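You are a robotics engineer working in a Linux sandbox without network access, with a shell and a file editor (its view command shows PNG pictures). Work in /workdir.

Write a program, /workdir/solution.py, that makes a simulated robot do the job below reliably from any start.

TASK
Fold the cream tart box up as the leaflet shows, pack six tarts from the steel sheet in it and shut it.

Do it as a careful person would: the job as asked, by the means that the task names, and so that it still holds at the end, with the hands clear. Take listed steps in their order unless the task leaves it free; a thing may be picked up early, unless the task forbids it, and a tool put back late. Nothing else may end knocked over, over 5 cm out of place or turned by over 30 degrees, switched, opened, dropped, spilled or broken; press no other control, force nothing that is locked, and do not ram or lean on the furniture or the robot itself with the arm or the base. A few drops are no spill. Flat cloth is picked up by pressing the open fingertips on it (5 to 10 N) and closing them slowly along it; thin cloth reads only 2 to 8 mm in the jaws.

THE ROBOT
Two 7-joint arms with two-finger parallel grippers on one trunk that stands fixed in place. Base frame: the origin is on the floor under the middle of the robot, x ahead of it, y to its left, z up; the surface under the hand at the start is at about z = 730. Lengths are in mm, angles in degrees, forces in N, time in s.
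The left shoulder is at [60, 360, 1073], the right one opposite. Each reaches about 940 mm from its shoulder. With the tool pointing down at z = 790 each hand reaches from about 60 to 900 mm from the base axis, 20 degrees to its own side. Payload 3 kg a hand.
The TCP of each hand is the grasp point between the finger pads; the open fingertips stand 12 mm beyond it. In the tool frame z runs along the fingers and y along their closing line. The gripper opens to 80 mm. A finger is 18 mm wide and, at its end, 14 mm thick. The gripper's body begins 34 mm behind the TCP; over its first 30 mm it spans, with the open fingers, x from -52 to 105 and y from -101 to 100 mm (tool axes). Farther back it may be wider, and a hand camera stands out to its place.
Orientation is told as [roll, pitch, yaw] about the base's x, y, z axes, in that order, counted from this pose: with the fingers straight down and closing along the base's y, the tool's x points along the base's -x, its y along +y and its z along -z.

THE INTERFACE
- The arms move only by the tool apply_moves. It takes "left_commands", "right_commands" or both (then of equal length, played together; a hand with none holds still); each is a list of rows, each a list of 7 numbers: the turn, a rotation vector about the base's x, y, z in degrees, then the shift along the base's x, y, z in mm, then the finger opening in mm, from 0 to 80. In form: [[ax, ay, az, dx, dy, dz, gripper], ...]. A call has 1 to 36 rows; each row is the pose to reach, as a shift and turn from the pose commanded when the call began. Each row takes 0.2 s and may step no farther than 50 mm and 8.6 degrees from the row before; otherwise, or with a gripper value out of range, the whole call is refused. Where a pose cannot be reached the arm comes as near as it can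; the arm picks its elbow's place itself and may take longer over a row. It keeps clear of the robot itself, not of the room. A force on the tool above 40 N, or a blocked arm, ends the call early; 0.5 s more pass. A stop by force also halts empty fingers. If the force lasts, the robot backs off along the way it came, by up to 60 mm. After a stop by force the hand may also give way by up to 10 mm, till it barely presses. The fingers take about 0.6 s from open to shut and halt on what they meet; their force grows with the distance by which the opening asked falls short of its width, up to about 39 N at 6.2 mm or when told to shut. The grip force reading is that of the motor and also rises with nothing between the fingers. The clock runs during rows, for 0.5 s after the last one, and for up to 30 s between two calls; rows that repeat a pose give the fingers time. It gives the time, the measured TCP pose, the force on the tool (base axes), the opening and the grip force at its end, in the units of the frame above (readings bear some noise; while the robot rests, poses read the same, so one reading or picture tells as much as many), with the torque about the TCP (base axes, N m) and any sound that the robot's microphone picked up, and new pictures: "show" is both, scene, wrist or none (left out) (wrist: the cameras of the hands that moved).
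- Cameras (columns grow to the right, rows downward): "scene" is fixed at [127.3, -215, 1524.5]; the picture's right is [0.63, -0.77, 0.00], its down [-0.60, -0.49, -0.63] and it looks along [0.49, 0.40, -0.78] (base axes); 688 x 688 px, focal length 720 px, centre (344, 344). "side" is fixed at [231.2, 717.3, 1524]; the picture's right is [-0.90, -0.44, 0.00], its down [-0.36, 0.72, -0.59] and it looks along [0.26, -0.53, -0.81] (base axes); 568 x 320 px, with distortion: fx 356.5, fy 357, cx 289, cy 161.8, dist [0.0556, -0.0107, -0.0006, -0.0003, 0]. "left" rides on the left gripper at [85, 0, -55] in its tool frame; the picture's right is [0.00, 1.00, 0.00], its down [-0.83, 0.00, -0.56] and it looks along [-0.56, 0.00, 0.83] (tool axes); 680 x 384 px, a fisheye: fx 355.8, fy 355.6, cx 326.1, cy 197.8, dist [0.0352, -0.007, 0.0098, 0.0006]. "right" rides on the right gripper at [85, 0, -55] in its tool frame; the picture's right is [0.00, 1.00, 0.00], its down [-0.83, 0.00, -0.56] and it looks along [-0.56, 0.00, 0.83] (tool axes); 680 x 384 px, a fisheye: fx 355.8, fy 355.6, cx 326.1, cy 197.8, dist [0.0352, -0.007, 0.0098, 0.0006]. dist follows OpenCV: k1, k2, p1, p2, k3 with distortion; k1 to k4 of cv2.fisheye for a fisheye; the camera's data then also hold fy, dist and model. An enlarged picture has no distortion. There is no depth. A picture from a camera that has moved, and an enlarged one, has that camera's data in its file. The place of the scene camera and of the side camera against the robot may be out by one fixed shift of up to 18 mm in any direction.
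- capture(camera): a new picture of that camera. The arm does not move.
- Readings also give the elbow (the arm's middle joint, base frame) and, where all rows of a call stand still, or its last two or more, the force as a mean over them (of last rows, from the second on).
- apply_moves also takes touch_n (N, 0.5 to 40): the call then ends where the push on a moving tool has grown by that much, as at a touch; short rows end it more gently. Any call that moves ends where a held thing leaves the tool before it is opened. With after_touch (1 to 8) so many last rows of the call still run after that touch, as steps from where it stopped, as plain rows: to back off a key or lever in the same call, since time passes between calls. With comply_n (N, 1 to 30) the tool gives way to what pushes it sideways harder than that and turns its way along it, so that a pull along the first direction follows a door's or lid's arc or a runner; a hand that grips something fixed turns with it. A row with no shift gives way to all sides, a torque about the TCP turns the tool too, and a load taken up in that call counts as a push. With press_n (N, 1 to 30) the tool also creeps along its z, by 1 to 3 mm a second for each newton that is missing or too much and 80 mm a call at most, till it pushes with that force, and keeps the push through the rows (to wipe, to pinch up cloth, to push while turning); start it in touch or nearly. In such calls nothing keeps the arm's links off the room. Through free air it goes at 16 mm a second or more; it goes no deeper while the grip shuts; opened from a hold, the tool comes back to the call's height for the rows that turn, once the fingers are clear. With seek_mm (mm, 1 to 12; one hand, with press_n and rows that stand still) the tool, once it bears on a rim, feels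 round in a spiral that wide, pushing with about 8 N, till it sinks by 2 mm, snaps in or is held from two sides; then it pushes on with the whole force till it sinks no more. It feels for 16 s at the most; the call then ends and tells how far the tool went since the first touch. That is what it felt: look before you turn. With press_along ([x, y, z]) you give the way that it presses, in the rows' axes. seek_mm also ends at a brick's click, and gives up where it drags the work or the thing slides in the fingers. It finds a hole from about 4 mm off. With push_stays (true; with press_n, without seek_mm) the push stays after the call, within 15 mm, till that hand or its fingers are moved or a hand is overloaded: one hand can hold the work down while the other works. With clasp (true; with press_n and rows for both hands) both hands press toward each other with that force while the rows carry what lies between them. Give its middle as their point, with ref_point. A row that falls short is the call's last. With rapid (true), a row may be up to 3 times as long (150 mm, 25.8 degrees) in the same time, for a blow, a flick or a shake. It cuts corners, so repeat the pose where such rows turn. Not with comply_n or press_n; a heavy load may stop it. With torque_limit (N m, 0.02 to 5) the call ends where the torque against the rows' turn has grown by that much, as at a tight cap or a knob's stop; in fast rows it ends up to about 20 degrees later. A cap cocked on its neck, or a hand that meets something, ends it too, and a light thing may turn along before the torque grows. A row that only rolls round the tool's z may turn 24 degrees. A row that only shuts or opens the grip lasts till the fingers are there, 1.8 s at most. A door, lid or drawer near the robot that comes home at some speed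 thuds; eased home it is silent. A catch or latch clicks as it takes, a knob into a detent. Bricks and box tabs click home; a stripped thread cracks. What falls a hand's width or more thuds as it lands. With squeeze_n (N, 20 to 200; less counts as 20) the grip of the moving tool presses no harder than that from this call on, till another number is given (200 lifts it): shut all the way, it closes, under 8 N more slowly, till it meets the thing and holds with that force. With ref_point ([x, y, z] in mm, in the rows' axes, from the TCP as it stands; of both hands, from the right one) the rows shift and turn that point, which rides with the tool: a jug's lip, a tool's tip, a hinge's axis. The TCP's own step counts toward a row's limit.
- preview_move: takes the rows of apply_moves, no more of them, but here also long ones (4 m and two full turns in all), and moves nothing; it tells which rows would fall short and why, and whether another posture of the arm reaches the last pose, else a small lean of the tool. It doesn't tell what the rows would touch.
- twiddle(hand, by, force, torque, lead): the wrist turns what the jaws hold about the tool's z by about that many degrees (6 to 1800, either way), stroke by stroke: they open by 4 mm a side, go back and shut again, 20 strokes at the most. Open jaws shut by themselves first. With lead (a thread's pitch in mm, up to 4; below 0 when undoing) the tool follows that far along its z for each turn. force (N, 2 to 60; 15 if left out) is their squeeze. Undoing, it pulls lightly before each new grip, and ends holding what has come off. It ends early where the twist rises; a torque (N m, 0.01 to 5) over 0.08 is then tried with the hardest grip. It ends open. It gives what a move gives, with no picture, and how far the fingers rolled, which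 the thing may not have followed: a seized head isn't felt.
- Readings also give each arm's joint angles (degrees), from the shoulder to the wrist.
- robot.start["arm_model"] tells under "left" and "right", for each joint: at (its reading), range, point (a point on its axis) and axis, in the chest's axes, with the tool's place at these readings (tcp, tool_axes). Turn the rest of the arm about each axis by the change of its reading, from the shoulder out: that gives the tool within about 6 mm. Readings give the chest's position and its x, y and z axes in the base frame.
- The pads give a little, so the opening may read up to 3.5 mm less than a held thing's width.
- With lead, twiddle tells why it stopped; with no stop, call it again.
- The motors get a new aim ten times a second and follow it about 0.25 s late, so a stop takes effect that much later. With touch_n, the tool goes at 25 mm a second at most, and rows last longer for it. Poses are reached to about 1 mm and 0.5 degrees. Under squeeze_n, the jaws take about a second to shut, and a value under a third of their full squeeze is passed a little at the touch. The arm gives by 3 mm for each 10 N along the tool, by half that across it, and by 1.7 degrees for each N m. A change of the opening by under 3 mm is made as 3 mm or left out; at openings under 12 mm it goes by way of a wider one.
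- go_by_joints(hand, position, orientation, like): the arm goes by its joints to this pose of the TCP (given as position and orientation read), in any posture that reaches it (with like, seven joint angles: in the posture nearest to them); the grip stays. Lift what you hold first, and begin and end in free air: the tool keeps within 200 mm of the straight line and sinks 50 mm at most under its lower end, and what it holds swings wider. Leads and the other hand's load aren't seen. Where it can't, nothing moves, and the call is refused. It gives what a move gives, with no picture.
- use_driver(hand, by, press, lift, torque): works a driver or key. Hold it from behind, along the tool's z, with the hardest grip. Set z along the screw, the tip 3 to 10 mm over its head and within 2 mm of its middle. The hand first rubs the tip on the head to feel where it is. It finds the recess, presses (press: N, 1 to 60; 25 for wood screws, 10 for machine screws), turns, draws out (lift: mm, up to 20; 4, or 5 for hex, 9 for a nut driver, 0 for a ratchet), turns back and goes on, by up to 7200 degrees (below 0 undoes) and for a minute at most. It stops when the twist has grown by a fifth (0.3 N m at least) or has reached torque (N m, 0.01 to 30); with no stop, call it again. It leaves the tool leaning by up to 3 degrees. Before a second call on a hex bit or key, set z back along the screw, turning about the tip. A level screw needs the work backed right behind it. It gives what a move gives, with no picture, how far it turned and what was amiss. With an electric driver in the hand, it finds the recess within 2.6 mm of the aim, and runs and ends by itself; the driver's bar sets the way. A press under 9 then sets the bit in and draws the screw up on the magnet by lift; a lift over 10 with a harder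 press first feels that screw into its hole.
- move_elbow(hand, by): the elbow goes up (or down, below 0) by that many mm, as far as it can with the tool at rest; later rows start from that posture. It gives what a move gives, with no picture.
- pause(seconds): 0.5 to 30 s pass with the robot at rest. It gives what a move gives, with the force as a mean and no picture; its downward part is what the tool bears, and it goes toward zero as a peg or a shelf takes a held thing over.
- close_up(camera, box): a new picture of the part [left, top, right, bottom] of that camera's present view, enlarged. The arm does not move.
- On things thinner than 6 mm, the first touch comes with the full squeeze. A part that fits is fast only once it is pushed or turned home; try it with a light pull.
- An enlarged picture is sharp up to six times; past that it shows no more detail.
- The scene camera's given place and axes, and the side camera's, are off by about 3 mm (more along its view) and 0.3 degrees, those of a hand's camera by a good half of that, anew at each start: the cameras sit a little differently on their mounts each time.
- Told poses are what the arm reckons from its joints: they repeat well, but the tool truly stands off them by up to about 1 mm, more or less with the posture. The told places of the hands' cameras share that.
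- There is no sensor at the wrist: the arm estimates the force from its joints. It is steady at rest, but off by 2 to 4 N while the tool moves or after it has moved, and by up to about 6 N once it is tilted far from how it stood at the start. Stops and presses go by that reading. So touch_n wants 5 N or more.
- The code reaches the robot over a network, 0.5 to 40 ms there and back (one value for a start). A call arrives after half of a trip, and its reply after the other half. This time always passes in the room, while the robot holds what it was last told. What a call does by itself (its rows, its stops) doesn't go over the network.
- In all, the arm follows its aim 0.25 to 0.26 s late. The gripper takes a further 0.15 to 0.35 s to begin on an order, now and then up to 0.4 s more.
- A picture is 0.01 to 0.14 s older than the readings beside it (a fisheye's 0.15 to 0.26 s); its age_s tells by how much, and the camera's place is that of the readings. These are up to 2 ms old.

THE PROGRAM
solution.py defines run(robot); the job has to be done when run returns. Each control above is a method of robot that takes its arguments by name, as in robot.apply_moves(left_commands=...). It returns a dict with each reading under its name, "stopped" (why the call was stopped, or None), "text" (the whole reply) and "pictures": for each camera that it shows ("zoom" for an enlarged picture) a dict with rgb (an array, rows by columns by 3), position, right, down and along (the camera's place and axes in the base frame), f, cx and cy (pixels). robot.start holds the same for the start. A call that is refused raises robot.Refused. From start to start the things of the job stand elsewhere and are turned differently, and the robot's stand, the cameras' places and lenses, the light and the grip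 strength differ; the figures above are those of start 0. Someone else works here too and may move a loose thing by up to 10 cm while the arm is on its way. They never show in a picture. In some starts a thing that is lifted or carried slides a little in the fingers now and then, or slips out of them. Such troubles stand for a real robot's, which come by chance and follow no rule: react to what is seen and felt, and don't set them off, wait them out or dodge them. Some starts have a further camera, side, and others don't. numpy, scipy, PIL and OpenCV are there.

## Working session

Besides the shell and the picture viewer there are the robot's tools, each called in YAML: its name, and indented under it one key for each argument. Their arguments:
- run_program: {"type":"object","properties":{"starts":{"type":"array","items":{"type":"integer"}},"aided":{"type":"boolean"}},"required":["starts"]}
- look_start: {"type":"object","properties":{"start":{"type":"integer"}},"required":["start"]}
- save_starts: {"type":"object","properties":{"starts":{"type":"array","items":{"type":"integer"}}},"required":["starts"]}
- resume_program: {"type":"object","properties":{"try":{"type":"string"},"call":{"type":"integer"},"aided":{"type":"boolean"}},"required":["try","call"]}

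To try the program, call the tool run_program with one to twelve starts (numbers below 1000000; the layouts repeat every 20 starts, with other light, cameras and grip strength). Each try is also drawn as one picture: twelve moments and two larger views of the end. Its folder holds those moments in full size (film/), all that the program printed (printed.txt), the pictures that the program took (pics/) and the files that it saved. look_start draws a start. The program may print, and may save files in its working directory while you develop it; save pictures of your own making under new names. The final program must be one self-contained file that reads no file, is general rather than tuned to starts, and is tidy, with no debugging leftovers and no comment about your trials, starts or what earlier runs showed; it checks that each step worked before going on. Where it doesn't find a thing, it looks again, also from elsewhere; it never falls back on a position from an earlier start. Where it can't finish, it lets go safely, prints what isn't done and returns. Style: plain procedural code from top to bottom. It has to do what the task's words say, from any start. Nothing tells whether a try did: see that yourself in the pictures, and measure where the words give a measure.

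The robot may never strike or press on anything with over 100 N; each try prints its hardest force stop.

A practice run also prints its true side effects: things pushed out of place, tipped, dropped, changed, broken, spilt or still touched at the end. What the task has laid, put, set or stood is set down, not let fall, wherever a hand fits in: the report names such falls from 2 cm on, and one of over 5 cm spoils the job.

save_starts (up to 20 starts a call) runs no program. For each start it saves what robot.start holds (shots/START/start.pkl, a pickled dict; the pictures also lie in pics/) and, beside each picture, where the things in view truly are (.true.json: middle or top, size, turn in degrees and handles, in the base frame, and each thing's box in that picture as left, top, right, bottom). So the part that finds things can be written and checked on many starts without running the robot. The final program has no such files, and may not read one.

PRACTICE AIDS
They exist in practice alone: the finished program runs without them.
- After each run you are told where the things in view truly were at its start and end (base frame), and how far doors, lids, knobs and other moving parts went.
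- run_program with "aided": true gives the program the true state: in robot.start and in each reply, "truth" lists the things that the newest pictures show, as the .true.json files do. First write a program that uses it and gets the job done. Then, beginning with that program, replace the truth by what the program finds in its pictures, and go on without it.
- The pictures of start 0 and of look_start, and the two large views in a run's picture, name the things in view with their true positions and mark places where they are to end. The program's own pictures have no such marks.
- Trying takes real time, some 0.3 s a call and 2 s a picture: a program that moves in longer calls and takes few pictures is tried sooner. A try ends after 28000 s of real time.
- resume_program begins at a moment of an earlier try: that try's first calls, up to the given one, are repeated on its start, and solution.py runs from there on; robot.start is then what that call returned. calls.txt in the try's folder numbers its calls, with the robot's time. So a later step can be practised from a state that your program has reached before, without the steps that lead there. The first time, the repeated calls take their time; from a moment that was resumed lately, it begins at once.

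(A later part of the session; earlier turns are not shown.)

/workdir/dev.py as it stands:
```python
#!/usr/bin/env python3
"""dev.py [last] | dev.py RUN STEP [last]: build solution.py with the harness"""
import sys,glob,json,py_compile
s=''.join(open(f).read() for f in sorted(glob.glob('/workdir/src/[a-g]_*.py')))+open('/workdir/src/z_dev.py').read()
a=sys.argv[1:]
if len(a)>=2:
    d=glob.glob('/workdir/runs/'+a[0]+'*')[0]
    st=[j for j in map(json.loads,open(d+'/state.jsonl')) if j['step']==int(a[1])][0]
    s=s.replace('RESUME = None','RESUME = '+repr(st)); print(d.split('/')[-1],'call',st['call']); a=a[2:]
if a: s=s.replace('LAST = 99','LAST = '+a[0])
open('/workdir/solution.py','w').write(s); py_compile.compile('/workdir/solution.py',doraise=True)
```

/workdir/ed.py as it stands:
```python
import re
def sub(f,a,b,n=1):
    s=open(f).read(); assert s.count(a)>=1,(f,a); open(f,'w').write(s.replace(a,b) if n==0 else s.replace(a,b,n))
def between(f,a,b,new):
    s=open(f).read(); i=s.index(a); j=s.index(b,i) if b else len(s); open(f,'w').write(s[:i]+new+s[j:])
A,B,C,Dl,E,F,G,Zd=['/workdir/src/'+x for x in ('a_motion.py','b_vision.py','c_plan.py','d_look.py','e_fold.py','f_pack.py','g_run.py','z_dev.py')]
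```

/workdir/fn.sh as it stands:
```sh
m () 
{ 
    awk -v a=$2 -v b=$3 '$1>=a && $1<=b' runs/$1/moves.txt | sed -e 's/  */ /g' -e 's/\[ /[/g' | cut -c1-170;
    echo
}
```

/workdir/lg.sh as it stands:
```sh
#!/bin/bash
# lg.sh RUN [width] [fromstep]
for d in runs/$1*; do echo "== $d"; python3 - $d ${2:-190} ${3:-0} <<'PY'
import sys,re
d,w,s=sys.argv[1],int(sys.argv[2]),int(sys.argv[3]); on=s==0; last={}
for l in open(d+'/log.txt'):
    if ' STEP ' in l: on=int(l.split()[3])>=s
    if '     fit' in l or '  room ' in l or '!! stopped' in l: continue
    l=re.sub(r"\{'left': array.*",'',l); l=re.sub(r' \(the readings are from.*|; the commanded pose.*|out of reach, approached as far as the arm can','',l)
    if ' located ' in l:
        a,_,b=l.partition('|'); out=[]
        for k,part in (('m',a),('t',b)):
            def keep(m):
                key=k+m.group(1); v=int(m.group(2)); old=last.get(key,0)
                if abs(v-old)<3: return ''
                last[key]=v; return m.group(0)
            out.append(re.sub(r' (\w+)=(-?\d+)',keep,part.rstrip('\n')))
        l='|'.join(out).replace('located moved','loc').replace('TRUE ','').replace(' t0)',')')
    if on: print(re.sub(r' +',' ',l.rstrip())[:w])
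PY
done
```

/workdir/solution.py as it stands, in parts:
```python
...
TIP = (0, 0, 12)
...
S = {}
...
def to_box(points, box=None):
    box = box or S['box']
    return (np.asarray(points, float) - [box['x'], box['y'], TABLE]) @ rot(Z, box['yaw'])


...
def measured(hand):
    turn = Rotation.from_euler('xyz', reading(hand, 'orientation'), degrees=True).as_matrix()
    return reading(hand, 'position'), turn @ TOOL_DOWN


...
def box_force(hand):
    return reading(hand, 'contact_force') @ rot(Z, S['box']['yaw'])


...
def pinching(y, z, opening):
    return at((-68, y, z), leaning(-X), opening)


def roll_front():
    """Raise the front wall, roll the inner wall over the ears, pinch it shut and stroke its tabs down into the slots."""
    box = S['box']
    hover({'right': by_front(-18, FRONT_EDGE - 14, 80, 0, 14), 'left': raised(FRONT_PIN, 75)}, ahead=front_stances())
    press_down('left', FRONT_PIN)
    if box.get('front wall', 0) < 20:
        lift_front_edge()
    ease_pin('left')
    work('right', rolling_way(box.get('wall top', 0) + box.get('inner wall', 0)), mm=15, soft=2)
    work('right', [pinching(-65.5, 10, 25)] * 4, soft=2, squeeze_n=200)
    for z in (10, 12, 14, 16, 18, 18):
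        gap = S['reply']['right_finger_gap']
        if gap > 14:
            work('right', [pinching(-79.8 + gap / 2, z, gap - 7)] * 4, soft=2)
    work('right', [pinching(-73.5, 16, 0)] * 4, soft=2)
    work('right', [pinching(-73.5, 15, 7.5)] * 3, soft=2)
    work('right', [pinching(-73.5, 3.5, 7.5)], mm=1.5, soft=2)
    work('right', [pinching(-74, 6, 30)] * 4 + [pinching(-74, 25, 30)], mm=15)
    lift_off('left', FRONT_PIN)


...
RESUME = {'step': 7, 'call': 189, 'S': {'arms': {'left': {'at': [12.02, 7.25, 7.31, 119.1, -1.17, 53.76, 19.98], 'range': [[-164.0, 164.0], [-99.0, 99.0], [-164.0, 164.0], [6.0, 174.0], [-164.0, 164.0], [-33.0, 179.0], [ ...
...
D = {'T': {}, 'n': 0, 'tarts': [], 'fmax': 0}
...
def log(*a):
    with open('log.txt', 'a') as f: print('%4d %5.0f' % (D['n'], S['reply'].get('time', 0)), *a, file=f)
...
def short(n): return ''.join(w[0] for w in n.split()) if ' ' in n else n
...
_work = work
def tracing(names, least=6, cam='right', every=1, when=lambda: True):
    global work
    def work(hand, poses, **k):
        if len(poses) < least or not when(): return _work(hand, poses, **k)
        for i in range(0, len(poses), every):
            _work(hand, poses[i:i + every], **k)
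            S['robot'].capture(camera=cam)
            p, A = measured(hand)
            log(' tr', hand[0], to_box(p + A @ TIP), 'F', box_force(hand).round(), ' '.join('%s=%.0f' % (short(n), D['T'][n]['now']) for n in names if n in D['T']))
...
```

```bash
cd /workdir && ./lg.sh 112 150 7
```

```text
== runs/112_start47
 189 412 STEP 7 do_front
 202 429 pushed 9 [ -3. -18. 1.]
 205 436 way for curl 0
 206 443 PRINT Trouble: cut
 216 457 loc 59.5 (459.2 257.5 1.3) ls=80 rs=79 rbe=82 lbe=82 rfe=82 lfe=82 fw=50 wt=16 iw=-3 | (460 257 1) rfe=84 rs=80 lfe=88 fw=48 wt=16 lbe=87 rbe
 225 470 way for curl 13
 227 473 tr r [ -69. -217.8 5.8] F [ 2. -0. 2.] fw=48 wt=12 iw=-1
 229 474 tr r [ -68.5 -203.4 13.3] F [ 0. -2. -0.] fw=48 wt=13 iw=-0
 231 475 tr r [ -68.3 -196.3 28.1] F [ 0. -2. -2.] fw=48 wt=13 iw=-0
 233 476 tr r [ -68.7 -184.7 44.1] F [ 0. -3. -3.] fw=37 wt=13 iw=-0
 235 478 tr r [ -68.4 -171.3 58.8] F [-0. -2. -3.] fw=44 wt=13 iw=-0
 237 479 tr r [ -68.9 -150.6 72.7] F [ 0. -3. -2.] fw=57 wt=15 iw=0
 239 480 tr r [ -68.8 -127.3 80. ] F [ 0. -4. -1.] fw=71 wt=17 iw=1
 241 481 tr r [ -68.5 -101.7 80.2] F [ 2. -4. 0.] fw=87 wt=20 iw=3
 243 482 tr r [-68.4 -87.1 74.7] F [-1. -3. 3.] fw=91 wt=29 iw=7
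 245 483 tr r [-68.4 -76.1 64. ] F [ 1. -2. 4.] fw=92 wt=44 iw=13
 247 484 tr r [-68.4 -67.8 51. ] F [ -4. -12. 11.] fw=93 wt=52 iw=22
 249 485 tr r [-66.7 -61.2 47.9] F [ -6. -18. 23.] fw=92 wt=41 iw=49
 250 486 PRINT Trouble: stopped in row 3 (right hand): the force on the tool passed its limit at 42 N
 258 499 loc 3.9 (460.0 260.6 0.9) wt=33 iw=14 | (461 260 1) fw=52 wt=24 iw=26
 267 510 way for curl 47
 269 512 tr r [ -68.2 -195.1 63.7] F [ 2. -0. -0.] fw=52 wt=24 iw=26
 271 514 tr r [ -67.5 -117.2 46.1] F [ 1. -3. 1.] fw=63 wt=33 iw=33
 273 515 tr r [ -67.6 -102.2 45.6] F [-1. -4. 1.] fw=75 wt=36 iw=35
 275 516 tr r [-67.6 -88.2 45.3] F [ 0. -6. 3.] fw=91 wt=32 iw=30
 277 518 tr r [-67.8 -73.6 44.8] F [-0. -7. 2.] fw=93 wt=42 iw=37
 279 519 tr r [-68.3 -61.2 44.2] F [-3. -3. 2.] fw=92 wt=44 iw=44
 281 520 tr r [-67.5 -59.4 45.6] F [-2. -7. 7.] fw=92 wt=42 iw=51
 283 521 tr r [-67.3 -60. 41.7] F [-2. -8. 21.] fw=91 wt=33 iw=72
 285 522 tr r [-67.6 -62.8 22.9] F [ 1. -3. 7.] fw=90 wt=49 iw=90
 288 525 tr r [-67. -65.1 13.5] F [ 1. -2. 5.] fw=90 wt=48 iw=106
 306 550 loc 125.2 (438.6 143.1 6.2) ls=84 rs=85 fw=56 wt=38 iw=56 | (439 142 6) rfe=89 rs=85 fw=83 wt=39 ls=84 iw=70
 306 550 carry to [468. 200. 2.]
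 319 574 loc 1.8 (467.1 199.3 1.6) fw=51 wt=35 iw=63 | (468 199 2) rfe=84 fw=52 wt=31
 328 585 way for curl 98
 330 586 tr r [ -67.3 -195.5 64.1] F [ 0. -2. -1.] fw=52 wt=31 iw=70
 332 588 tr r [ -67.6 -117.5 44.3] F [ 1. -2. -1.] fw=52 wt=31 iw=70
 334 589 tr r [ -68. -102.6 44.7] F [-0. -1. -1.] fw=54 wt=31 iw=71
 336 590 tr r [-67.6 -87.5 44.1] F [ 1. -4. 0.] fw=63 wt=34 iw=75
 338 592 tr r [-67.4 -72.8 44.3] F [ 0. -3. 0.] fw=71 wt=32 iw=73
 340 593 tr r [-68.1 -61.6 43.4] F [-2. -4. -2.] fw=86 wt=31 iw=70
 342 594 tr r [-67.6 -59.9 41.2] F [ 0. -4. 0.] fw=87 wt=33 iw=76
 344 596 tr r [-67.3 -62.1 32.5] F [ 0. -2. 3.] fw=88 wt=37 iw=89
 347 598 tr r [-67.3 -62.8 21.9] F [-0. -1. 3.] fw=88 wt=40 iw=101
 350 601 tr r [-68.9 -65.6 9.4] F [-1. -1. 2.] fw=89 wt=46 iw=110
 368 626 loc 123.3 (446.5 77.9 1.8) fw=47 wt=45 iw=15 | (447 77 2) rfe=88 fw=78 wt=38
 368 626 carry to [468. 200. 2.]
 381 650 loc 1.4 (467.1 199.7 2.1) fw=51 wt=35 iw=29 | (468 199 2) rfe=84 fw=52 wt=33
 390 661 way for curl 64
 392 663 tr r [ -68.4 -195.4 63.7] F [ 2. -1. 2.] fw=52 wt=33 iw=71
 394 665 tr r [ -68.3 -117.4 44.5] F [-1. -2. -2.] fw=52 wt=33 iw=71
 396 666 tr r [ -68.3 -102.6 44.2] F [ 1. -4. 0.] fw=53 wt=33 iw=71
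 398 667 tr r [-68.7 -87.3 44.2] F [-0. -3. -2.] fw=62 wt=35 iw=74
 400 668 tr r [-67.8 -72.7 44.9] F [-0. -5. -1.] fw=71 wt=33 iw=72
 402 669 tr r [-68.5 -61.8 43.2] F [-0. -7. -2.] fw=87 wt=33 iw=71
 404 670 tr r [-68.4 -60.1 41.2] F [-1. -5. -0.] fw=87 wt=34 iw=74
 406 672 tr r [-67.9 -61.9 32.5] F [ 1. -4. 4.] fw=88 wt=38 iw=88
 409 675 tr r [-66.9 -63. 22. ] F [-1. -3. 3.] fw=88 wt=41 iw=100
 411 676 tr r [-67.7 -64.1 15.1] F [ 0. -2. 5.] fw=90 wt=44 iw=107
 426 699 loc 5.2 (469.1 204.2 2.0) wt=42 iw=59 | (470 204 2)
 435 710 way for curl 101
 437 712 tr r [ -68.1 -195.8 63.3] F [ 2. -1. -0.] fw=53 wt=33 iw=71
 439 714 tr r [ -68.4 -117.6 43.8] F [ 0. -1. -2.] fw=53 wt=33 iw=71
 441 715 tr r [ -68.3 -102.6 44.2] F [-1. -1. -3.] fw=53 wt=33 iw=71
 443 716 tr r [-68.3 -87.8 44.2] F [ 1. -3. -2.] fw=62 wt=35 iw=74
 445 717 tr r [-68.3 -73. 44.2] F [ 0. -3. -0.] fw=71 wt=34 iw=72
 447 718 tr r [-68.5 -61.8 42.9] F [ 2. -4. -2.] fw=87 wt=33 iw=71
 449 719 tr r [-68.3 -60. 40.6] F [-2. -3. -1.] fw=87 wt=34 iw=74
 451 721 tr r [-67.8 -61.6 32.1] F [ 1. -2. 2.] fw=88 wt=38 iw=86
 454 724 tr r [-67.3 -62.6 21.1] F [-1. -3. 4.] fw=88 wt=40 iw=101
 457 727 tr r [-68.1 -65.4 11.1] F [ 1. -1. 3.] fw=89 wt=47 iw=107
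 476 753 loc 126.5 (442.3 82.0 3.4) wt=52 iw=63 | (443 81 4) rfe=89 fw=81 wt=39
 476 753 carry to [468. 200. 2.]
 489 778 loc 2.4 (466.3 199.4 1.7) wt=38 | (467 199 2) rfe=84 fw=52 wt=33
 498 789 way for curl 102
 500 791 tr r [ -68.7 -195.7 64.7] F [ 1. -1. -2.] fw=52 wt=33 iw=71
 502 793 tr r [ -68.7 -117.6 44.5] F [ 0. -2. -1.] fw=52 wt=33 iw=71
 504 794 tr r [ -68.3 -102.8 45. ] F [-1. -2. -1.] fw=52 wt=33 iw=71
 506 795 tr r [-68.6 -87.7 44.5] F [-1. -1. -1.] fw=59 wt=35 iw=75
 508 796 tr r [-68.2 -73.4 45.1] F [-1. -5. -1.] fw=70 wt=34 iw=72
 510 798 tr r [-68.2 -62.8 43.2] F [-1. -3. -0.] fw=85 wt=34 iw=71
 512 799 tr r [-68.5 -60.2 41.4] F [-1. -2. -2.] fw=86 wt=35 iw=75
 514 800 tr r [-67.7 -62. 32.9] F [ 2. -0. 2.] fw=87 wt=39 iw=85
 516 801 tr r [-67.8 -63.1 24.8] F [ 0. -4. 10.] fw=88 wt=38 iw=99
 519 804 tr r [-67.4 -65.8 11.5] F [-1. -4. 3.] fw=90 wt=47 iw=106
 534 828 loc 7.2 (469.9 203.9 1.1) wt=43 iw=59 | (471 204 1)
 543 839 way for curl 102
 545 841 tr r [ -68.2 -195.7 63.1] F [ 2. -1. -1.] fw=53 wt=33 iw=72
 547 844 tr r [ -67.7 -117.5 43.8] F [ 0. 1. -1.] fw=53 wt=33 iw=72
 549 845 tr r [ -67.8 -103.3 43.8] F [ 0. -1. -3.] fw=53 wt=33 iw=72
 551 846 tr r [-68.2 -87.7 43.6] F [-1. -3. -2.] fw=60 wt=35 iw=76
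 553 848 tr r [-67.6 -72.4 43.8] F [ 1. -5. -2.] fw=71 wt=34 iw=73
 555 849 tr r [-67.7 -61.3 43.1] F [-1. -5. -1.] fw=88 wt=34 iw=72
 557 850 tr r [-68. -59.6 41.6] F [ 0. -3. -0.] fw=87 wt=35 iw=74
 559 852 tr r [-67.5 -61.3 31.3] F [-0. 1. 2.] fw=87 wt=39 iw=87
 561 853 tr r [-67.2 -62.2 21.9] F [-0. -1. 6.] fw=88 wt=40 iw=100
 564 856 tr r [-67.1 -64.3 10.4] F [-1. 1. 2.] fw=89 wt=48 iw=106
 583 882 loc 125.0 (442.4 82.5 1.8) fw=48 iw=15 | (443 82 2) rfe=88 fw=79 wt=38
 584 886 PRINT Not done: the front wall is not locked
```

```bash
cd /workdir && cat > /tmp/e.py <<'EOF'
from ed import *
sub(Zd,"            S['robot'].capture(camera=cam)\n","            for c in cam.split(): S['robot'].capture(camera=c)\n")
sub(Zd,"def tracing(names, least=6, cam='right', every=1, when=lambda: True):","def tracing(names, least=6, cam='right', every=1, when=lambda: True, skip=0):")
sub(Zd,"        for i in range(0, len(poses), every):\n","        if skip: _work(hand, poses[:skip], **k)\n        for i in range(skip, len(poses), every):\n")
EOF
PYTHONPATH=. python3 /tmp/e.py; ./dev.py 106_start47 7 7; cat >> solution.py <<'EOF'

TRIES=1
tracing(['front wall','wall top','inner wall','right front ear','left front ear','right side','left side'], least=30, every=1, cam='right left', skip=19)
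EOF
```

```text
106_start47 call 189
```

resume_program:
  try: "106_start47"
  call: 189
  aided: true

```text
start 47: the program ran to its end; ended at 494 s after 116 calls; force stops 0; side effects: none; picture: runs/113_start47/film.png
truly, at the start (base frame, mm): cream tart box middle [440.0, 117.0, 731.0], turned 17.0 degrees; tart middle [381.0, -206.0, 744.0], turned 127.0 degrees; cream tart box inside top [439.0, 118.0, 733.0], turned 17.0 degrees; tart middle [508.0, -104.0, 744.0], turned -158.0 degrees; tart middle [366.0, -134.0, 744.0], turned 102.0 degrees; tart middle [452.0, -192.0, 744.0], turned 177.0 degrees; tart middle [437.0, -119.0, 744.0], turned 152.0 degrees; tart middle [524.0, -177.0, 744.0], turned -133.0 degrees; cream tart box right side middle [549.0, 150.0, 731.0], turned to 0.0 degrees (shut 90.0, open 0.0); steel sheet middle [445.0, -155.0, 734.0], turned -78.0 degrees; cream tart box right back ear middle [521.0, 244.0, 731.0], turned to 0.0 degrees (shut 90.0, open 0.0); basket middle [505.0, -425.0, 748.0], turned -90.0 degrees; cream tart box right front ear middle [578.0, 52.0, 731.0], turned to -0.0 degrees (shut 90.0, open 0.0); cream tart box back wall middle [411.0, 212.0, 731.0], turned to -0.0 degrees (shut 90.0, open 0.0); cream tart box right lid wing middle [483.0, 335.0, 731.0], turned to 0.0 degrees (shut 90.0, open 0.0); cream tart box front wall middle [468.0, 22.0, 731.0], turned to -0.0 degrees (shut 90.0, open 0.0)
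truly, at the end (base frame, mm): cream tart box middle [458.0, 210.0, 732.0], turned 10.0 degrees; tart middle [381.0, -206.0, 744.0], turned 127.0 degrees; cream tart box inside top [458.0, 211.0, 733.0], turned 10.0 degrees; tart middle [508.0, -104.0, 744.0], turned -158.0 degrees; tart middle [366.0, -134.0, 744.0], turned 102.0 degrees; tart middle [452.0, -192.0, 744.0], turned 177.0 degrees; tart middle [437.0, -119.0, 744.0], turned 152.0 degrees; tart middle [524.0, -177.0, 744.0], turned -133.0 degrees; cream tart box wall top middle [471.0, 137.0, 777.0], turned to 81.8 degrees (shut 90.0, open 0.0); cream tart box inner wall middle [470.0, 141.0, 755.0], turned to 97.2 degrees (shut 90.0, open 0.0); cream tart box left side middle [367.0, 194.0, 754.0], turned to 88.8 degrees (shut 90.0, open 0.0); cream tart box front wall middle [471.0, 134.0, 754.0], turned to 89.4 degrees (shut 90.0, open 0.0); cream tart box left back ear middle [380.0, 272.0, 754.0], turned to 86.0 degrees (shut 90.0, open 0.0); cream tart box lid flap middle [410.0, 488.0, 732.0], turned to 0.1 degrees (shut 90.0, open 0.0); cream tart box lid middle [425.0, 400.0, 732.0], turned to 0.0 degrees (shut 90.0, open 0.0); cream tart box right side middle [549.0, 225.0, 754.0], turned to 88.8 degrees (shut 90.0, open 0.0)
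truly, parts that move: cream tart box right side turns from 90 (shut) to 0 (open) degrees: 0 at the start, 0 to 88.8 on the way, 88.8 at the end; cream tart box right back ear turns from 90 (shut) to 0 (open) degrees: 0 at the start, 0 to 86.5 on the way, 86.5 at the end; cream tart box right front ear turns from 90 (shut) to 0 (open) degrees: -0 at the start, -0 to 90.8 on the way, 89.6 at the end; cream tart box back wall turns from 90 (shut) to 0 (open) degrees: -0 at the start, -0 to 1.3 on the way, -0 at the end; cream tart box right lid wing turns from 90 (shut) to 0 (open) degrees: 0 at the start, 0 to 0.3 on the way, 0.3 at the end; cream tart box front wall turns from 90 (shut) to 0 (open) degrees: -0 at the start, -0 to 91.5 on the way, 89.4 at the end; cream tart box left front ear turns from 90 (shut) to 0 (open) degrees: 83.4 at the start, 83.3 to 100.4 on the way, 89.6 at the end; cream tart box left side turns from 90 (shut) to 0 (open) degrees: 84.8 at the start, 83.3 to 89.2 on the way, 88.8 at the end
The box is folded, packed and shut.
```

```bash
cd /workdir && ./lg.sh 113 150 7
```

```text
== runs/113_start47
 189 412 STEP 7 do_front
 203 430 pushed 11 [ -2. -20. 3.]
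 210 442 tr r [ -68.2 -135.6 78.3] F [-1. -6. -1.] fw=54 wt=30 iw=10 rfe=83 lfe=88 rs=85 ls=84
 213 443 tr r [ -68.2 -127.4 80. ] F [-2. -5. -0.] fw=60 wt=29 iw=10 rfe=84 lfe=88 rs=85 ls=84
 216 444 tr r [ -68. -118.6 81.7] F [ 1. -4. 1.] fw=66 wt=28 iw=9 rfe=86 lfe=88 rs=85 ls=84
 219 444 tr r [ -68.3 -110.5 82.3] F [ 0. -4. 0.] fw=72 wt=28 iw=9 rfe=86 lfe=88 rs=85 ls=84
 222 445 tr r [ -68.1 -106.3 82.2] F [-0. -4. 2.] fw=75 wt=28 iw=9 rfe=87 lfe=88 rs=85 ls=84
 225 446 tr r [ -67.8 -100.5 81.4] F [-1. -6. 1.] fw=79 wt=28 iw=9 rfe=88 lfe=88 rs=85 ls=84
 228 447 tr r [-68.5 -95.4 79.6] F [-1. -3. 1.] fw=83 wt=27 iw=8 rfe=88 lfe=88 rs=85 ls=84
 231 447 tr r [-67.8 -91.7 77.5] F [ 0. -4. 1.] fw=87 wt=26 iw=8 rfe=89 lfe=88 rs=85 ls=84
 234 448 tr r [-67.9 -86.5 75.3] F [-1. -3. 3.] fw=91 wt=27 iw=8 rfe=92 lfe=88 rs=85 ls=84
 237 449 tr r [-68. -82.4 72.4] F [ 0. -3. 4.] fw=91 wt=32 iw=10 rfe=93 lfe=88 rs=85 ls=84
 240 450 tr r [-67.9 -78.8 69. ] F [ 0. -3. 4.] fw=91 wt=37 iw=12 rfe=94 lfe=88 rs=85 ls=84
 243 450 tr r [-67.9 -75.3 64.8] F [ 1. -2. 6.] fw=91 wt=44 iw=12 rfe=95 lfe=88 rs=83 ls=84
 246 451 tr r [-67.8 -72.2 60.2] F [ 0. -2. 5.] fw=91 wt=52 iw=12 rfe=96 lfe=88 rs=84 ls=84
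 249 452 tr r [-67.8 -69.4 53.5] F [ 1. -4. 3.] fw=91 wt=57 iw=12 rfe=98 lfe=88 rs=84 ls=84
 252 453 tr r [-67.8 -67.6 49.7] F [-0. -8. 7.] fw=92 wt=62 iw=14 rfe=100 lfe=88 rs=84 ls=84
 255 453 tr r [-67.2 -62.6 46.9] F [ 1. -10. 9.] fw=91 wt=61 iw=27 rfe=100 lfe=88 rs=84 ls=84
 258 454 tr r [-67. -60.2 46. ] F [ 0. -9. 11.] fw=91 wt=60 iw=31 rfe=100 lfe=88 rs=84 ls=84
 261 455 tr r [-66.7 -60.2 42.6] F [ 1. -7. 10.] fw=91 wt=55 iw=46 rfe=99 lfe=88 rs=84 ls=84
 264 456 tr r [-66.7 -60.4 34.1] F [ 1. -2. 5.] fw=90 wt=64 iw=55 rfe=94 lfe=88 rs=86 ls=84
 267 457 tr r [-66.9 -60.1 29.9] F [0. 0. 6.] fw=91 wt=68 iw=58 rfe=94 lfe=88 rs=87 ls=84
 270 458 tr r [-67.9 -61.8 25.7] F [-0. -1. 5.] fw=87 wt=77 iw=59 rfe=89 lfe=88 rs=88 ls=84
 273 459 tr r [-67.9 -61.8 22.3] F [0. 0. 5.] fw=87 wt=78 iw=62 rfe=89 lfe=88 rs=88 ls=84
 276 460 tr r [-68.1 -63.3 18.8] F [ 2. -0. 2.] fw=88 wt=83 iw=64 rfe=89 lfe=88 rs=88 ls=84
 279 461 tr r [-68. -64.2 15.2] F [ 2. -0. 4.] fw=88 wt=88 iw=64 rfe=89 lfe=88 rs=89 ls=84
 282 462 tr r [-67.8 -63.8 11.6] F [ 1. -0. 3.] fw=88 wt=88 iw=66 rfe=89 lfe=88 rs=89 ls=84
 295 483 loc 0.9 (457.1 210.3 9.6) ls=89 rs=89 rbe=82 lbe=82 rfe=82 lfe=82 fw=89 wt=84 iw=95 | (458 210 10) rfe=90 rs=89 lfe=90 fw=90 wt=78 lbe=86 rbe
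 300 486 !! ['heard: click, click']
 305 494 loc 0.2 (457.3 210.4 9.6) | (458 210 10) wt=82 iw=97
 305 494 STEP 8 do_flap left wing
 305 494 PRINT The box is folded, packed and shut.
```

```bash
cd /workdir && . fn.sh; m 112_start47 205 214; m 112_start47 292 302; for d in runs/10[56]_*; do echo -n "$d "; grep -B1 'STEP 3' $d/log.txt | head -1 | sed 's/.*TRUE//' | tr '\n' ' '; grep -B1 'STEP 7' $d/log.txt | head -1 | sed 's/.*TRUE ([^)]*)//'; done
```

```text
205 435.6 ease_pin L* [26.6 100.5 5.6] F [-0.5 4.7 17.8] g79.8/0.0 tl 1 ey 335 | R [-18.5 -197.6 3.8] F [-2.4 0.8 1.8] g13.6/0.0 tl 5 ey -213 | 
206 443.1 rolling_way L [26.6 100.3 5.6] F [-0.6 4.5 17.4] g79.8/0.1 tl 1 ey 335 | R* [-67.8 -78.4 69.7] F [0.8 -3.7 5.5] g40.2/0.3 tl 3 ey -187 | 
207 444.0 let_go L* [26.6 100.4 5.6] F [-5.1 -0.4 15.7] g79.8/0.0 tl 1 ey 335 | R [-67.8 -78.4 69.6] F [0.9 -3.5 5.4] g40.2/0.2 tl 3 ey -187 | 
208 446.1 let_go L [26.6 100.4 5.6] F [-4.7 -0. 15.1] g79.8/0.0 tl 1 ey 335 | R* [-68.6 -78.7 107.3] F [0.5 -3.8 -2.6] g39.9/0.1 tl 2 ey -202 | 
209 448.9 let_go L* [24.1 97.8 83.9] F [-0.8 -0.4 -0.3] g80.1/0.2 tl -0 ey 344 | R [-68.1 -78.4 106.9] F [0.9 -1.5 -2.1] g39.9/0.0 tl 2 ey -202 | 
210 450.2 lift_to L [24.3 97.6 83.9] F [-0.6 -0.3 -0.2] g80.1/0.0 tl -0 ey 344 | R* [-112.3 -193.9 107.6] F [0.2 0.8 -1. ] g39.9/0.1 tl 2 ey -260 | 
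211 454.3 go L* [8.3 200.2 280.7] F [-2.1 -2.1 -0.7] g80.1/0.1 tl 2 ey 359 | R* [-36.7 -66.1 280.8] F [1.7 -1.4 0.1] g80.1/0.2 tl 3 ey -239 | 
214 456.6 go L* [8.9 199.6 279.8] F [-2. -1.9 0.2] g80.1/0.0 tl 2 ey 360 | R* [-37.1 -66.1 279.7] F [-0.2 -2.1 -0.9] g80.1/0.0 tl 3 ey -239 | 

292 530.4 roll_front L* [26. 100.2 5.5] F [-4.6 1.7 20.1] g80.1/0.2 tl -1 ey 358 | R* [-67.3 -69.1 10.8] F [-3.3 -8.4 2.7] g19.2/6.4 tl -7 ey -103 | 
293 531.7 roll_front L [26.2 100.3 5.5] F [-3.8 3.3 20.6] g80.1/0.0 tl -1 ey 358 | R* [-67.1 -71.6 11.3] F [-0.4 -2.9 -1.3] g13.6/7.7 tl -7 ey -104 | 
294 533.0 roll_front L [26.2 99.9 5.5] F [-3.9 2.2 21.1] g80.1/0.0 tl -1 ey 358 | R* [-67.2 -73.9 14.3] F [1.9 0.8 -3.8] g8.8/34.3 tl -7 ey -105 | 
295 534.1 roll_front L [26.1 99.7 5.5] F [-3.8 1.9 21. ] g80.1/0.1 tl -1 ey 358 | R* [-67.4 -73.7 14.3] F [1.3 -1.6 -2.6] g9.4/9.4 tl -7 ey -105 | 
296 536.2 roll_front L [26.1 99.7 5.5] F [-3.1 2.2 20.2] g80.1/0.0 tl -1 ey 358 | R* [-67.3 -74.2 9.2] F [-2.6 -10.6 13.4] g9.4/8.7 tl -7 ey -104 | 
297 537.9 roll_front L [26. 99.5 5.5] F [-3.2 1. 20.7] g80.1/0.1 tl -1 ey 358 | R* [-67.4 -73.6 24.2] F [0.2 3.2 -1.7] g30.4/1.7 tl -7 ey -109 | 
298 539.8 lift_off L* [24.8 97.3 9.1] F [-0.5 -1.2 -1.5] g80.1/0.0 tl -1 ey 358 | R [-67.2 -73.8 24.7] F [-0.7 -0.6 -1.2] g29.7/0.5 tl -7 ey -110 | 
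299 542.6 let_go L* [25. 97.2 89.8] F [-0.7 0.1 -1.4] g80.1/0.0 tl -1 ey 360 | R* [-67.1 -74.5 89.8] F [-0.8 -0.1 -2.3] g30.1/0.9 tl -6 ey -134 | 
300 543.9 lift_to L [25.1 97.4 89.7] F [-0.9 -0.1 -0.8] g80.1/0.0 tl -1 ey 360 | R* [-82.9 -201.7 89.6] F [-0.7 0.5 0. ] g30.1/1.4 tl -4 ey -196 | 
301 548.0 go L* [0.4 214.4 279.5] F [-1.6 -1.6 -0.4] g80.1/0.1 tl 4 ey 369 | R* [-3.1 -55.3 279.6] F [-0.6 -1.3 -0.4] g79.8/0.0 tl -2 ey -176 | 

runs/105_start44  (453 272 34 t0) ls=85 lbe=-6 lfe=-6 rfe=-1 rs=84 rbe=-1  ls=88 lbe=90 lfe=85 rfe=84 rs=84 rbe=87
runs/105_start45  (424 379 34 t0) ls=84 lbe=-1 lfe=-1 rfe=-6 rs=85 rbe=-6 runs/105_start48  (449 275 34 t0) ls=84 lfe=-1 lbe=-1 rfe=-1 rs=84 rbe=-1  ls=87 lfe=88 lbe=87 rfe=84 rs=84 rbe=87
runs/105_start54  (557 256 63 t0) rbe=-8 rs=85 lbe=-1 rfe=-8 lfe=-1 ls=84  rbe=88 rs=78 lbe=87 rfe=84 lfe=68 ls=92 lw=1
runs/105_start55  (431 258 32 t0) ls=83 lbe=-1 lfe=-1 rfe=-7 rs=85 rbe=-7  ls=88 lbe=87 lfe=87 rfe=83 rs=85 rbe=88
runs/105_start58  (496 325 72 t0) rs=84 rfe=-1 rbe=-1 lbe=-6 lfe=-6 ls=85  rs=85 rfe=83 rbe=87 lbe=88 lfe=90 ls=85
runs/106_start41  (476 312 43 t0) rs=85 rfe=-8 rbe=-8 lbe=-1 ls=84 lfe=-1  rs=86 rfe=83 rbe=86 lbe=87 ls=85 lfe=85
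runs/106_start42  (427 299 34 t0) lbe=-1 ls=84 lfe=-1 rbe=-1 rfe=-1 rs=84  lbe=88 ls=86 lfe=84 rbe=85 rfe=84 rs=85
runs/106_start43  (434 271 31 t0) rbe=-7 rs=85 lbe=-1 ls=83 lfe=-1 rfe=-7  rbe=90 rs=85 lbe=90 ls=88 lfe=88 rfe=84
runs/106_start45  (424 380 33 t0) ls=85 lbe=-5 lfe=-5 rfe=-1 rs=84 rbe=-1  ls=85 lbe=90 lfe=87 rfe=83 rs=85 rbe=89
runs/106_start46  (497 221 57 t0) rs=85 ls=84 rbe=-6 lbe=-1 rfe=-6 lfe=-1  rs=79 ls=85 rbe=90 lbe=87 rfe=83 lfe=86
runs/106_start47  (460 207 13 t0) ls=84 lbe=-1 lfe=-1 rfe=-1 rs=84 rbe=-1  ls=88 lbe=86 lfe=88 rfe=83 rs=85 rbe=86
runs/106_start49  (469 230 35 t0) lbe=-1 ls=83 rbe=-4 rfe=-4 rs=84 lfe=-1  lbe=83 ls=88 rbe=87 rfe=85 rs=85 lfe=87
runs/106_start50  (434 287 33 t0) rs=85 ls=84 rfe=-6 lfe=-1 lbe=-1 rbe=-6  rs=85 ls=84 rfe=84 lfe=87 lbe=88 rbe=87
runs/106_start51  (543 224 31 t0) rbe=-8 rs=85 rfe=-8 lfe=-1 lbe=-1 ls=84  rbe=88 rs=86 rfe=85 lfe=88 lbe=88 ls=84
runs/106_start56  (496 139 48 t0) rs=85 rfe=-6 ls=83 lfe=-1 lbe=-1 rbe=-6  rs=80 rfe=83 ls=88 lfe=87 lbe=88 rbe=90
```

```bash
cd /workdir && cat > /tmp/e.py <<'EOF'
from ed import *
sub(E,'''    work('right', [pinching(-74, 6, 30)] * 4 + [pinching(-74, 25, 30)], mm=15)
''','''    work('right', [pinching(-73.5, 3.5, 11)] * 3 + [pinching(-73.5, -5, 11)], mm=1.5, soft=2)
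    work('right', [pinching(-74, 6, 11)] + [pinching(-74, 6, 80)] * 5 + [pinching(-74, 25, 80)], mm=15, soft=2)
''')
EOF
PYTHONPATH=. python3 /tmp/e.py; ./dev.py 112_start47 7 7; cat >> solution.py <<'EOF'

RESUME['call']=319
RESUME['S']['box'].update({'x':467.1,'y':199.3,'yaw':1.6,'front wall':51,'wall top':35,'inner wall':63,'left side':84,'right side':85})
TRIES=1
_w0 = work
def work(hand, poses, **k):
    _w0(hand, poses, **k)
    if hand == 'right':
        S['robot'].capture(camera='left'); S['robot'].capture(camera='right'); p, A = measured(hand)
        log(' tr', to_box(p + A @ TIP), 'F', box_force(hand).round(), 'g%.1f' % S['reply']['right_finger_gap'], ' '.join('%s=%.0f' % (short(n), D['T'][n]['now']) for n in ['front wall','wall top','inner wall','right front ear','right side'] if n in D['T']))
EOF
```

```text
112_start47 call 189
```

resume_program:
  try: "112_start47"
  call: 319
  aided: true

```text
start 47: the program ran to its end; ended at 625 s after 47 calls; force stops 1, the hardest at 42 N; side effects: none; picture: runs/114_start47/film.png
truly, at the start (base frame, mm): cream tart box middle [440.0, 117.0, 731.0], turned 17.0 degrees; tart middle [381.0, -206.0, 744.0], turned 127.0 degrees; cream tart box inside top [439.0, 118.0, 733.0], turned 17.0 degrees; tart middle [508.0, -104.0, 744.0], turned -158.0 degrees; tart middle [366.0, -134.0, 744.0], turned 102.0 degrees; tart middle [452.0, -192.0, 744.0], turned 177.0 degrees; tart middle [437.0, -119.0, 744.0], turned 152.0 degrees; tart middle [524.0, -177.0, 744.0], turned -133.0 degrees; cream tart box right side middle [549.0, 150.0, 731.0], turned to 0.0 degrees (shut 90.0, open 0.0); steel sheet middle [445.0, -155.0, 734.0], turned -78.0 degrees; cream tart box right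 back ear middle [521.0, 244.0, 731.0], turned to 0.0 degrees (shut 90.0, open 0.0); basket middle [505.0, -425.0, 748.0], turned -90.0 degrees; cream tart box right front ear middle [578.0, 52.0, 731.0], turned to -0.0 degrees (shut 90.0, open 0.0); cream tart box back wall middle [411.0, 212.0, 731.0], turned to -0.0 degrees (shut 90.0, open 0.0); cream tart box right lid wing middle [483.0, 335.0, 731.0], turned to 0.0 degrees (shut 90.0, open 0.0); cream tart box front wall middle [468.0, 22.0, 731.0], turned to -0.0 degrees (shut 90.0, open 0.0)
truly, at the end (base frame, mm): cream tart box middle [468.0, 199.0, 732.0], turned 2.0 degrees; tart middle [381.0, -206.0, 744.0], turned 127.0 degrees; cream tart box inside top [468.0, 201.0, 733.0], turned 2.0 degrees; tart middle [508.0, -104.0, 744.0], turned -158.0 degrees; tart middle [366.0, -134.0, 744.0], turned 102.0 degrees; tart middle [452.0, -192.0, 744.0], turned 177.0 degrees; tart middle [437.0, -119.0, 744.0], turned 152.0 degrees; tart middle [524.0, -177.0, 744.0], turned -133.0 degrees; cream tart box inner wall middle [471.0, 116.0, 782.0], turned to 70.9 degrees (shut 90.0, open 0.0); cream tart box wall top middle [471.0, 95.0, 771.0], turned to 36.0 degrees (shut 90.0, open 0.0); cream tart box left front ear middle [405.0, 121.0, 756.0], turned to 83.5 degrees (shut 90.0, open 0.0); cream tart box front wall middle [471.0, 109.0, 750.0], turned to 52.9 degrees (shut 90.0, open 0.0); cream tart box right front ear middle [536.0, 127.0, 757.0], turned to 88.4 degrees (shut 90.0, open 0.0); cream tart box left side middle [375.0, 196.0, 754.0], turned to 84.8 degrees (shut 90.0, open 0.0); cream tart box right side middle [562.0, 202.0, 754.0], turned to 84.4 degrees (shut 90.0, open 0.0); cream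 tart box lid middle [463.0, 392.0, 732.0], turned to 0.0 degrees (shut 90.0, open 0.0)
truly, parts that move: cream tart box right side turns from 90 (shut) to 0 (open) degrees: 0 at the start, 0 to 84.4 on the way, 84.4 at the end; cream tart box right back ear turns from 90 (shut) to 0 (open) degrees: 0 at the start, 0 to 86.8 on the way, 86.1 at the end; cream tart box right front ear turns from 90 (shut) to 0 (open) degrees: -0 at the start, -0 to 88.4 on the way, 88.4 at the end; cream tart box back wall turns from 90 (shut) to 0 (open) degrees: -0 at the start, -0 to 9.3 on the way, -0 at the end; cream tart box right lid wing turns from 90 (shut) to 0 (open) degrees: 0 at the start, 0 to 0.4 on the way, 0.4 at the end; cream tart box front wall turns from 90 (shut) to 0 (open) degrees: -0 at the start, -0 to 92.7 on the way, 52.9 at the end; cream tart box left front ear turns from 90 (shut) to 0 (open) degrees: 83.4 at the start, 83.4 to 107.6 on the way, 83.5 at the end; cream tart box left side turns from 90 (shut) to 0 (open) degrees: 84.8 at the start, 79.5 to 89.9 on the way, 84.8 at the end
Not done: the front wall is not locked
```

```bash
cd /workdir && ./lg.sh 114 150 7
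```

```text
== runs/114_start47
 319 574 STEP 7 do_front
 332 595 tr [-67. -65. 11.7] F [ 1. -1. 1.] g28.0 fw=89 wt=46 iw=108 rfe=89 rs=87
 335 596 tr [-67.6 -65.8 9.8] F [-0. -3. 1.] g24.1 fw=89 wt=46 iw=113 rfe=90 rs=87
 339 599 tr [-67.5 -68.7 10.2] F [ 1. -1. -1.] g16.4 fw=90 wt=49 iw=119 rfe=90 rs=87
 343 602 tr [-67.7 -72.2 12. ] F [-1. -4. -1.] g10.1 fw=90 wt=58 iw=120 rfe=90 rs=88
 346 604 tr [-67.6 -73.1 14.9] F [ 4. 2. -4.] g9.1 fw=91 wt=59 iw=120 rfe=90 rs=88
 349 605 tr [-67.7 -73.1 14.7] F [ 4. 2. -4.] g9.4 fw=91 wt=59 iw=120 rfe=90 rs=88
 352 607 tr [-67.4 -73.5 8.9] F [-3. -6. 11.] g9.1 fw=91 wt=60 iw=119 rfe=90 rs=88
 355 610 tr [-67.1 -72.6 3.7] F [-3. -7. 20.] g11.5 fw=90 wt=69 iw=109 rfe=90 rs=88
 358 613 tr [-67.4 -74.5 24.6] F [ 0. -4. -1.] g79.8 fw=53 wt=36 iw=71 rfe=84 rs=85
 365 623 loc 0.7 (467.0 199.9 1.5) ls=84 rs=84 rbe=82 lbe=82 rfe=82 lfe=82 fw=53 wt=43 iw=59 | (468 199 2) iw=71 wt=36 rfe=84 lfe=88 fw=53 rs=85 ls=84
 366 625 PRINT Not done: the front wall is not locked
```

```bash
cd /workdir && sed -i 's/pinching(-73.5, -5, 11)/pinching(-73.5, -10, 11)/' solution.py src/e_fold.py && sed -i 's/^TRIES=1/TRIES=2/' solution.py
```

```text
(no output)
```

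resume_program:
  try: "112_start47"
  call: 319
  aided: true

```text
start 47: the program ran to its end; ended at 672 s after 91 calls; force stops 0; side effects: none; picture: runs/115_start47/film.png
truly, at the start (base frame, mm): cream tart box middle [440.0, 117.0, 731.0], turned 17.0 degrees; tart middle [381.0, -206.0, 744.0], turned 127.0 degrees; cream tart box inside top [439.0, 118.0, 733.0], turned 17.0 degrees; tart middle [508.0, -104.0, 744.0], turned -158.0 degrees; tart middle [366.0, -134.0, 744.0], turned 102.0 degrees; tart middle [452.0, -192.0, 744.0], turned 177.0 degrees; tart middle [437.0, -119.0, 744.0], turned 152.0 degrees; tart middle [524.0, -177.0, 744.0], turned -133.0 degrees; cream tart box right side middle [549.0, 150.0, 731.0], turned to 0.0 degrees (shut 90.0, open 0.0); steel sheet middle [445.0, -155.0, 734.0], turned -78.0 degrees; cream tart box right back ear middle [521.0, 244.0, 731.0], turned to 0.0 degrees (shut 90.0, open 0.0); basket middle [505.0, -425.0, 748.0], turned -90.0 degrees; cream tart box right front ear middle [578.0, 52.0, 731.0], turned to -0.0 degrees (shut 90.0, open 0.0); cream tart box back wall middle [411.0, 212.0, 731.0], turned to -0.0 degrees (shut 90.0, open 0.0); cream tart box right lid wing middle [483.0, 335.0, 731.0], turned to 0.0 degrees (shut 90.0, open 0.0); cream tart box front wall middle [468.0, 22.0, 731.0], turned to -0.0 degrees (shut 90.0, open 0.0)
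truly, at the end (base frame, mm): cream tart box middle [468.0, 199.0, 732.0], turned 1.0 degrees; tart middle [381.0, -206.0, 744.0], turned 127.0 degrees; cream tart box inside top [468.0, 201.0, 733.0], turned 1.0 degrees; tart middle [508.0, -104.0, 744.0], turned -158.0 degrees; tart middle [366.0, -134.0, 744.0], turned 102.0 degrees; tart middle [452.0, -192.0, 744.0], turned 177.0 degrees; tart middle [437.0, -119.0, 744.0], turned 152.0 degrees; tart middle [524.0, -177.0, 744.0], turned -133.0 degrees; cream tart box inner wall middle [470.0, 116.0, 781.0], turned to 71.1 degrees (shut 90.0, open 0.0); cream tart box wall top middle [471.0, 95.0, 771.0], turned to 37.7 degrees (shut 90.0, open 0.0); cream tart box left front ear middle [405.0, 121.0, 756.0], turned to 83.5 degrees (shut 90.0, open 0.0); cream tart box right front ear middle [535.0, 126.0, 757.0], turned to 87.1 degrees (shut 90.0, open 0.0); cream tart box front wall middle [470.0, 109.0, 750.0], turned to 52.8 degrees (shut 90.0, open 0.0); cream tart box left side middle [374.0, 196.0, 754.0], turned to 84.8 degrees (shut 90.0, open 0.0); cream tart box right side middle [562.0, 201.0, 754.0], turned to 84.4 degrees (shut 90.0, open 0.0); cream tart box lid middle [463.0, 392.0, 731.0], turned to 0.0 degrees (shut 90.0, open 0.0)
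truly, parts that move: cream tart box right side turns from 90 (shut) to 0 (open) degrees: 0 at the start, 0 to 84.4 on the way, 84.4 at the end; cream tart box right back ear turns from 90 (shut) to 0 (open) degrees: 0 at the start, 0 to 86.2 on the way, 86.1 at the end; cream tart box right front ear turns from 90 (shut) to 0 (open) degrees: -0 at the start, -0 to 87.5 on the way, 87.1 at the end; cream tart box back wall turns from 90 (shut) to 0 (open) degrees: -0 at the start, -0 to 1.6 on the way, -0 at the end; cream tart box right lid wing turns from 90 (shut) to 0 (open) degrees: 0 at the start, 0 to 0.4 on the way, 0.4 at the end; cream tart box front wall turns from 90 (shut) to 0 (open) degrees: -0 at the start, -0 to 90.6 on the way, 52.8 at the end; cream tart box inner wall turns from 90 (shut) to 0 (open) degrees: 70.3 at the start, 70.3 to 121.6 on the way, 71.1 at the end; cream tart box wall top turns from 90 (shut) to 0 (open) degrees: 31.2 at the start, 31.2 to 68.9 on the way, 37.7 at the end
Not done: the front wall is not locked
```

```bash
cd /workdir && ./lg.sh 115 150 7
```

```text
== runs/115_start47
 319 574 STEP 7 do_front
 333 595 tr [-68.3 -65.5 9.6] F [1. 0. 3.] g28.0 fw=89 wt=46 iw=108 rfe=90 rs=87
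 336 597 tr [-68.6 -66.4 9.6] F [ 0. -4. 1.] g25.2 fw=90 wt=46 iw=112 rfe=90 rs=87
 340 600 tr [-68. -68.5 10.8] F [-0. -7. 3.] g16.8 fw=90 wt=49 iw=118 rfe=90 rs=87
 343 601 tr [-67.6 -71.4 12. ] F [0. 2. 0.] g11.2 fw=90 wt=54 iw=121 rfe=90 rs=88
 346 603 tr [-68. -73.5 14.2] F [ 2. -0. -4.] g8.8 fw=91 wt=58 iw=122 rfe=90 rs=88
 349 604 tr [-68. -73.2 14.6] F [ 1. 2. -3.] g9.4 fw=91 wt=58 iw=120 rfe=90 rs=88
 352 606 tr [-67.5 -74.1 8.6] F [-2. -5. 11.] g9.1 fw=91 wt=60 iw=120 rfe=90 rs=88
 355 610 tr [-67. -71.9 3.7] F [-6. -9. 33.] g12.9 fw=90 wt=69 iw=106 rfe=90 rs=88
 358 613 tr [-67.8 -74.8 24.8] F [-1. -3. -1.] g79.4 fw=53 wt=36 iw=71 rfe=84 rs=85
 365 624 loc 1.3 (467.3 198.8 1.3) ls=84 rs=84 rbe=82 lbe=82 rfe=82 lfe=82 fw=53 wt=38 iw=66 | (468 198 1) iw=71 wt=36 rfe=84 lfe=88 fw=53 rs=85 ls=84
 378 644 tr [-67.8 -64.8 11.5] F [-1. 1. 2.] g28.0 fw=89 wt=51 iw=103 rfe=89 rs=86
 381 645 tr [-67.9 -65.8 11. ] F [ 0. -4. 3.] g24.8 fw=90 wt=51 iw=106 rfe=90 rs=87
 385 648 tr [-68.1 -69.1 10.5] F [-4. -6. 2.] g17.8 fw=90 wt=54 iw=113 rfe=90 rs=88
 388 649 tr [-67.9 -71.3 11.5] F [-1. -2. -1.] g11.5 fw=90 wt=56 iw=119 rfe=90 rs=88
 391 650 tr [-67.4 -72.8 14.9] F [ 3. 6. -6.] g8.8 fw=91 wt=58 iw=121 rfe=90 rs=88
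 394 652 tr [-67.3 -72.8 14.7] F [ 3. 2. -4.] g9.4 fw=91 wt=59 iw=120 rfe=90 rs=88
 397 654 tr [-67.3 -73.3 8.7] F [-1. -4. 13.] g9.1 fw=90 wt=60 iw=119 rfe=90 rs=88
 400 657 tr [-66.5 -72.1 3.6] F [-5. -9. 31.] g11.9 fw=91 wt=69 iw=107 rfe=90 rs=88
 403 660 tr [-67.8 -74.3 25.2] F [-0. 1. -2.] g80.1 fw=53 wt=38 iw=71 rfe=84 rs=85
 409 670 loc 0.7 (467.1 199.4 1.4) wt=44 iw=59 | (468 199 1)
 410 672 PRINT Not done: the front wall is not locked
```

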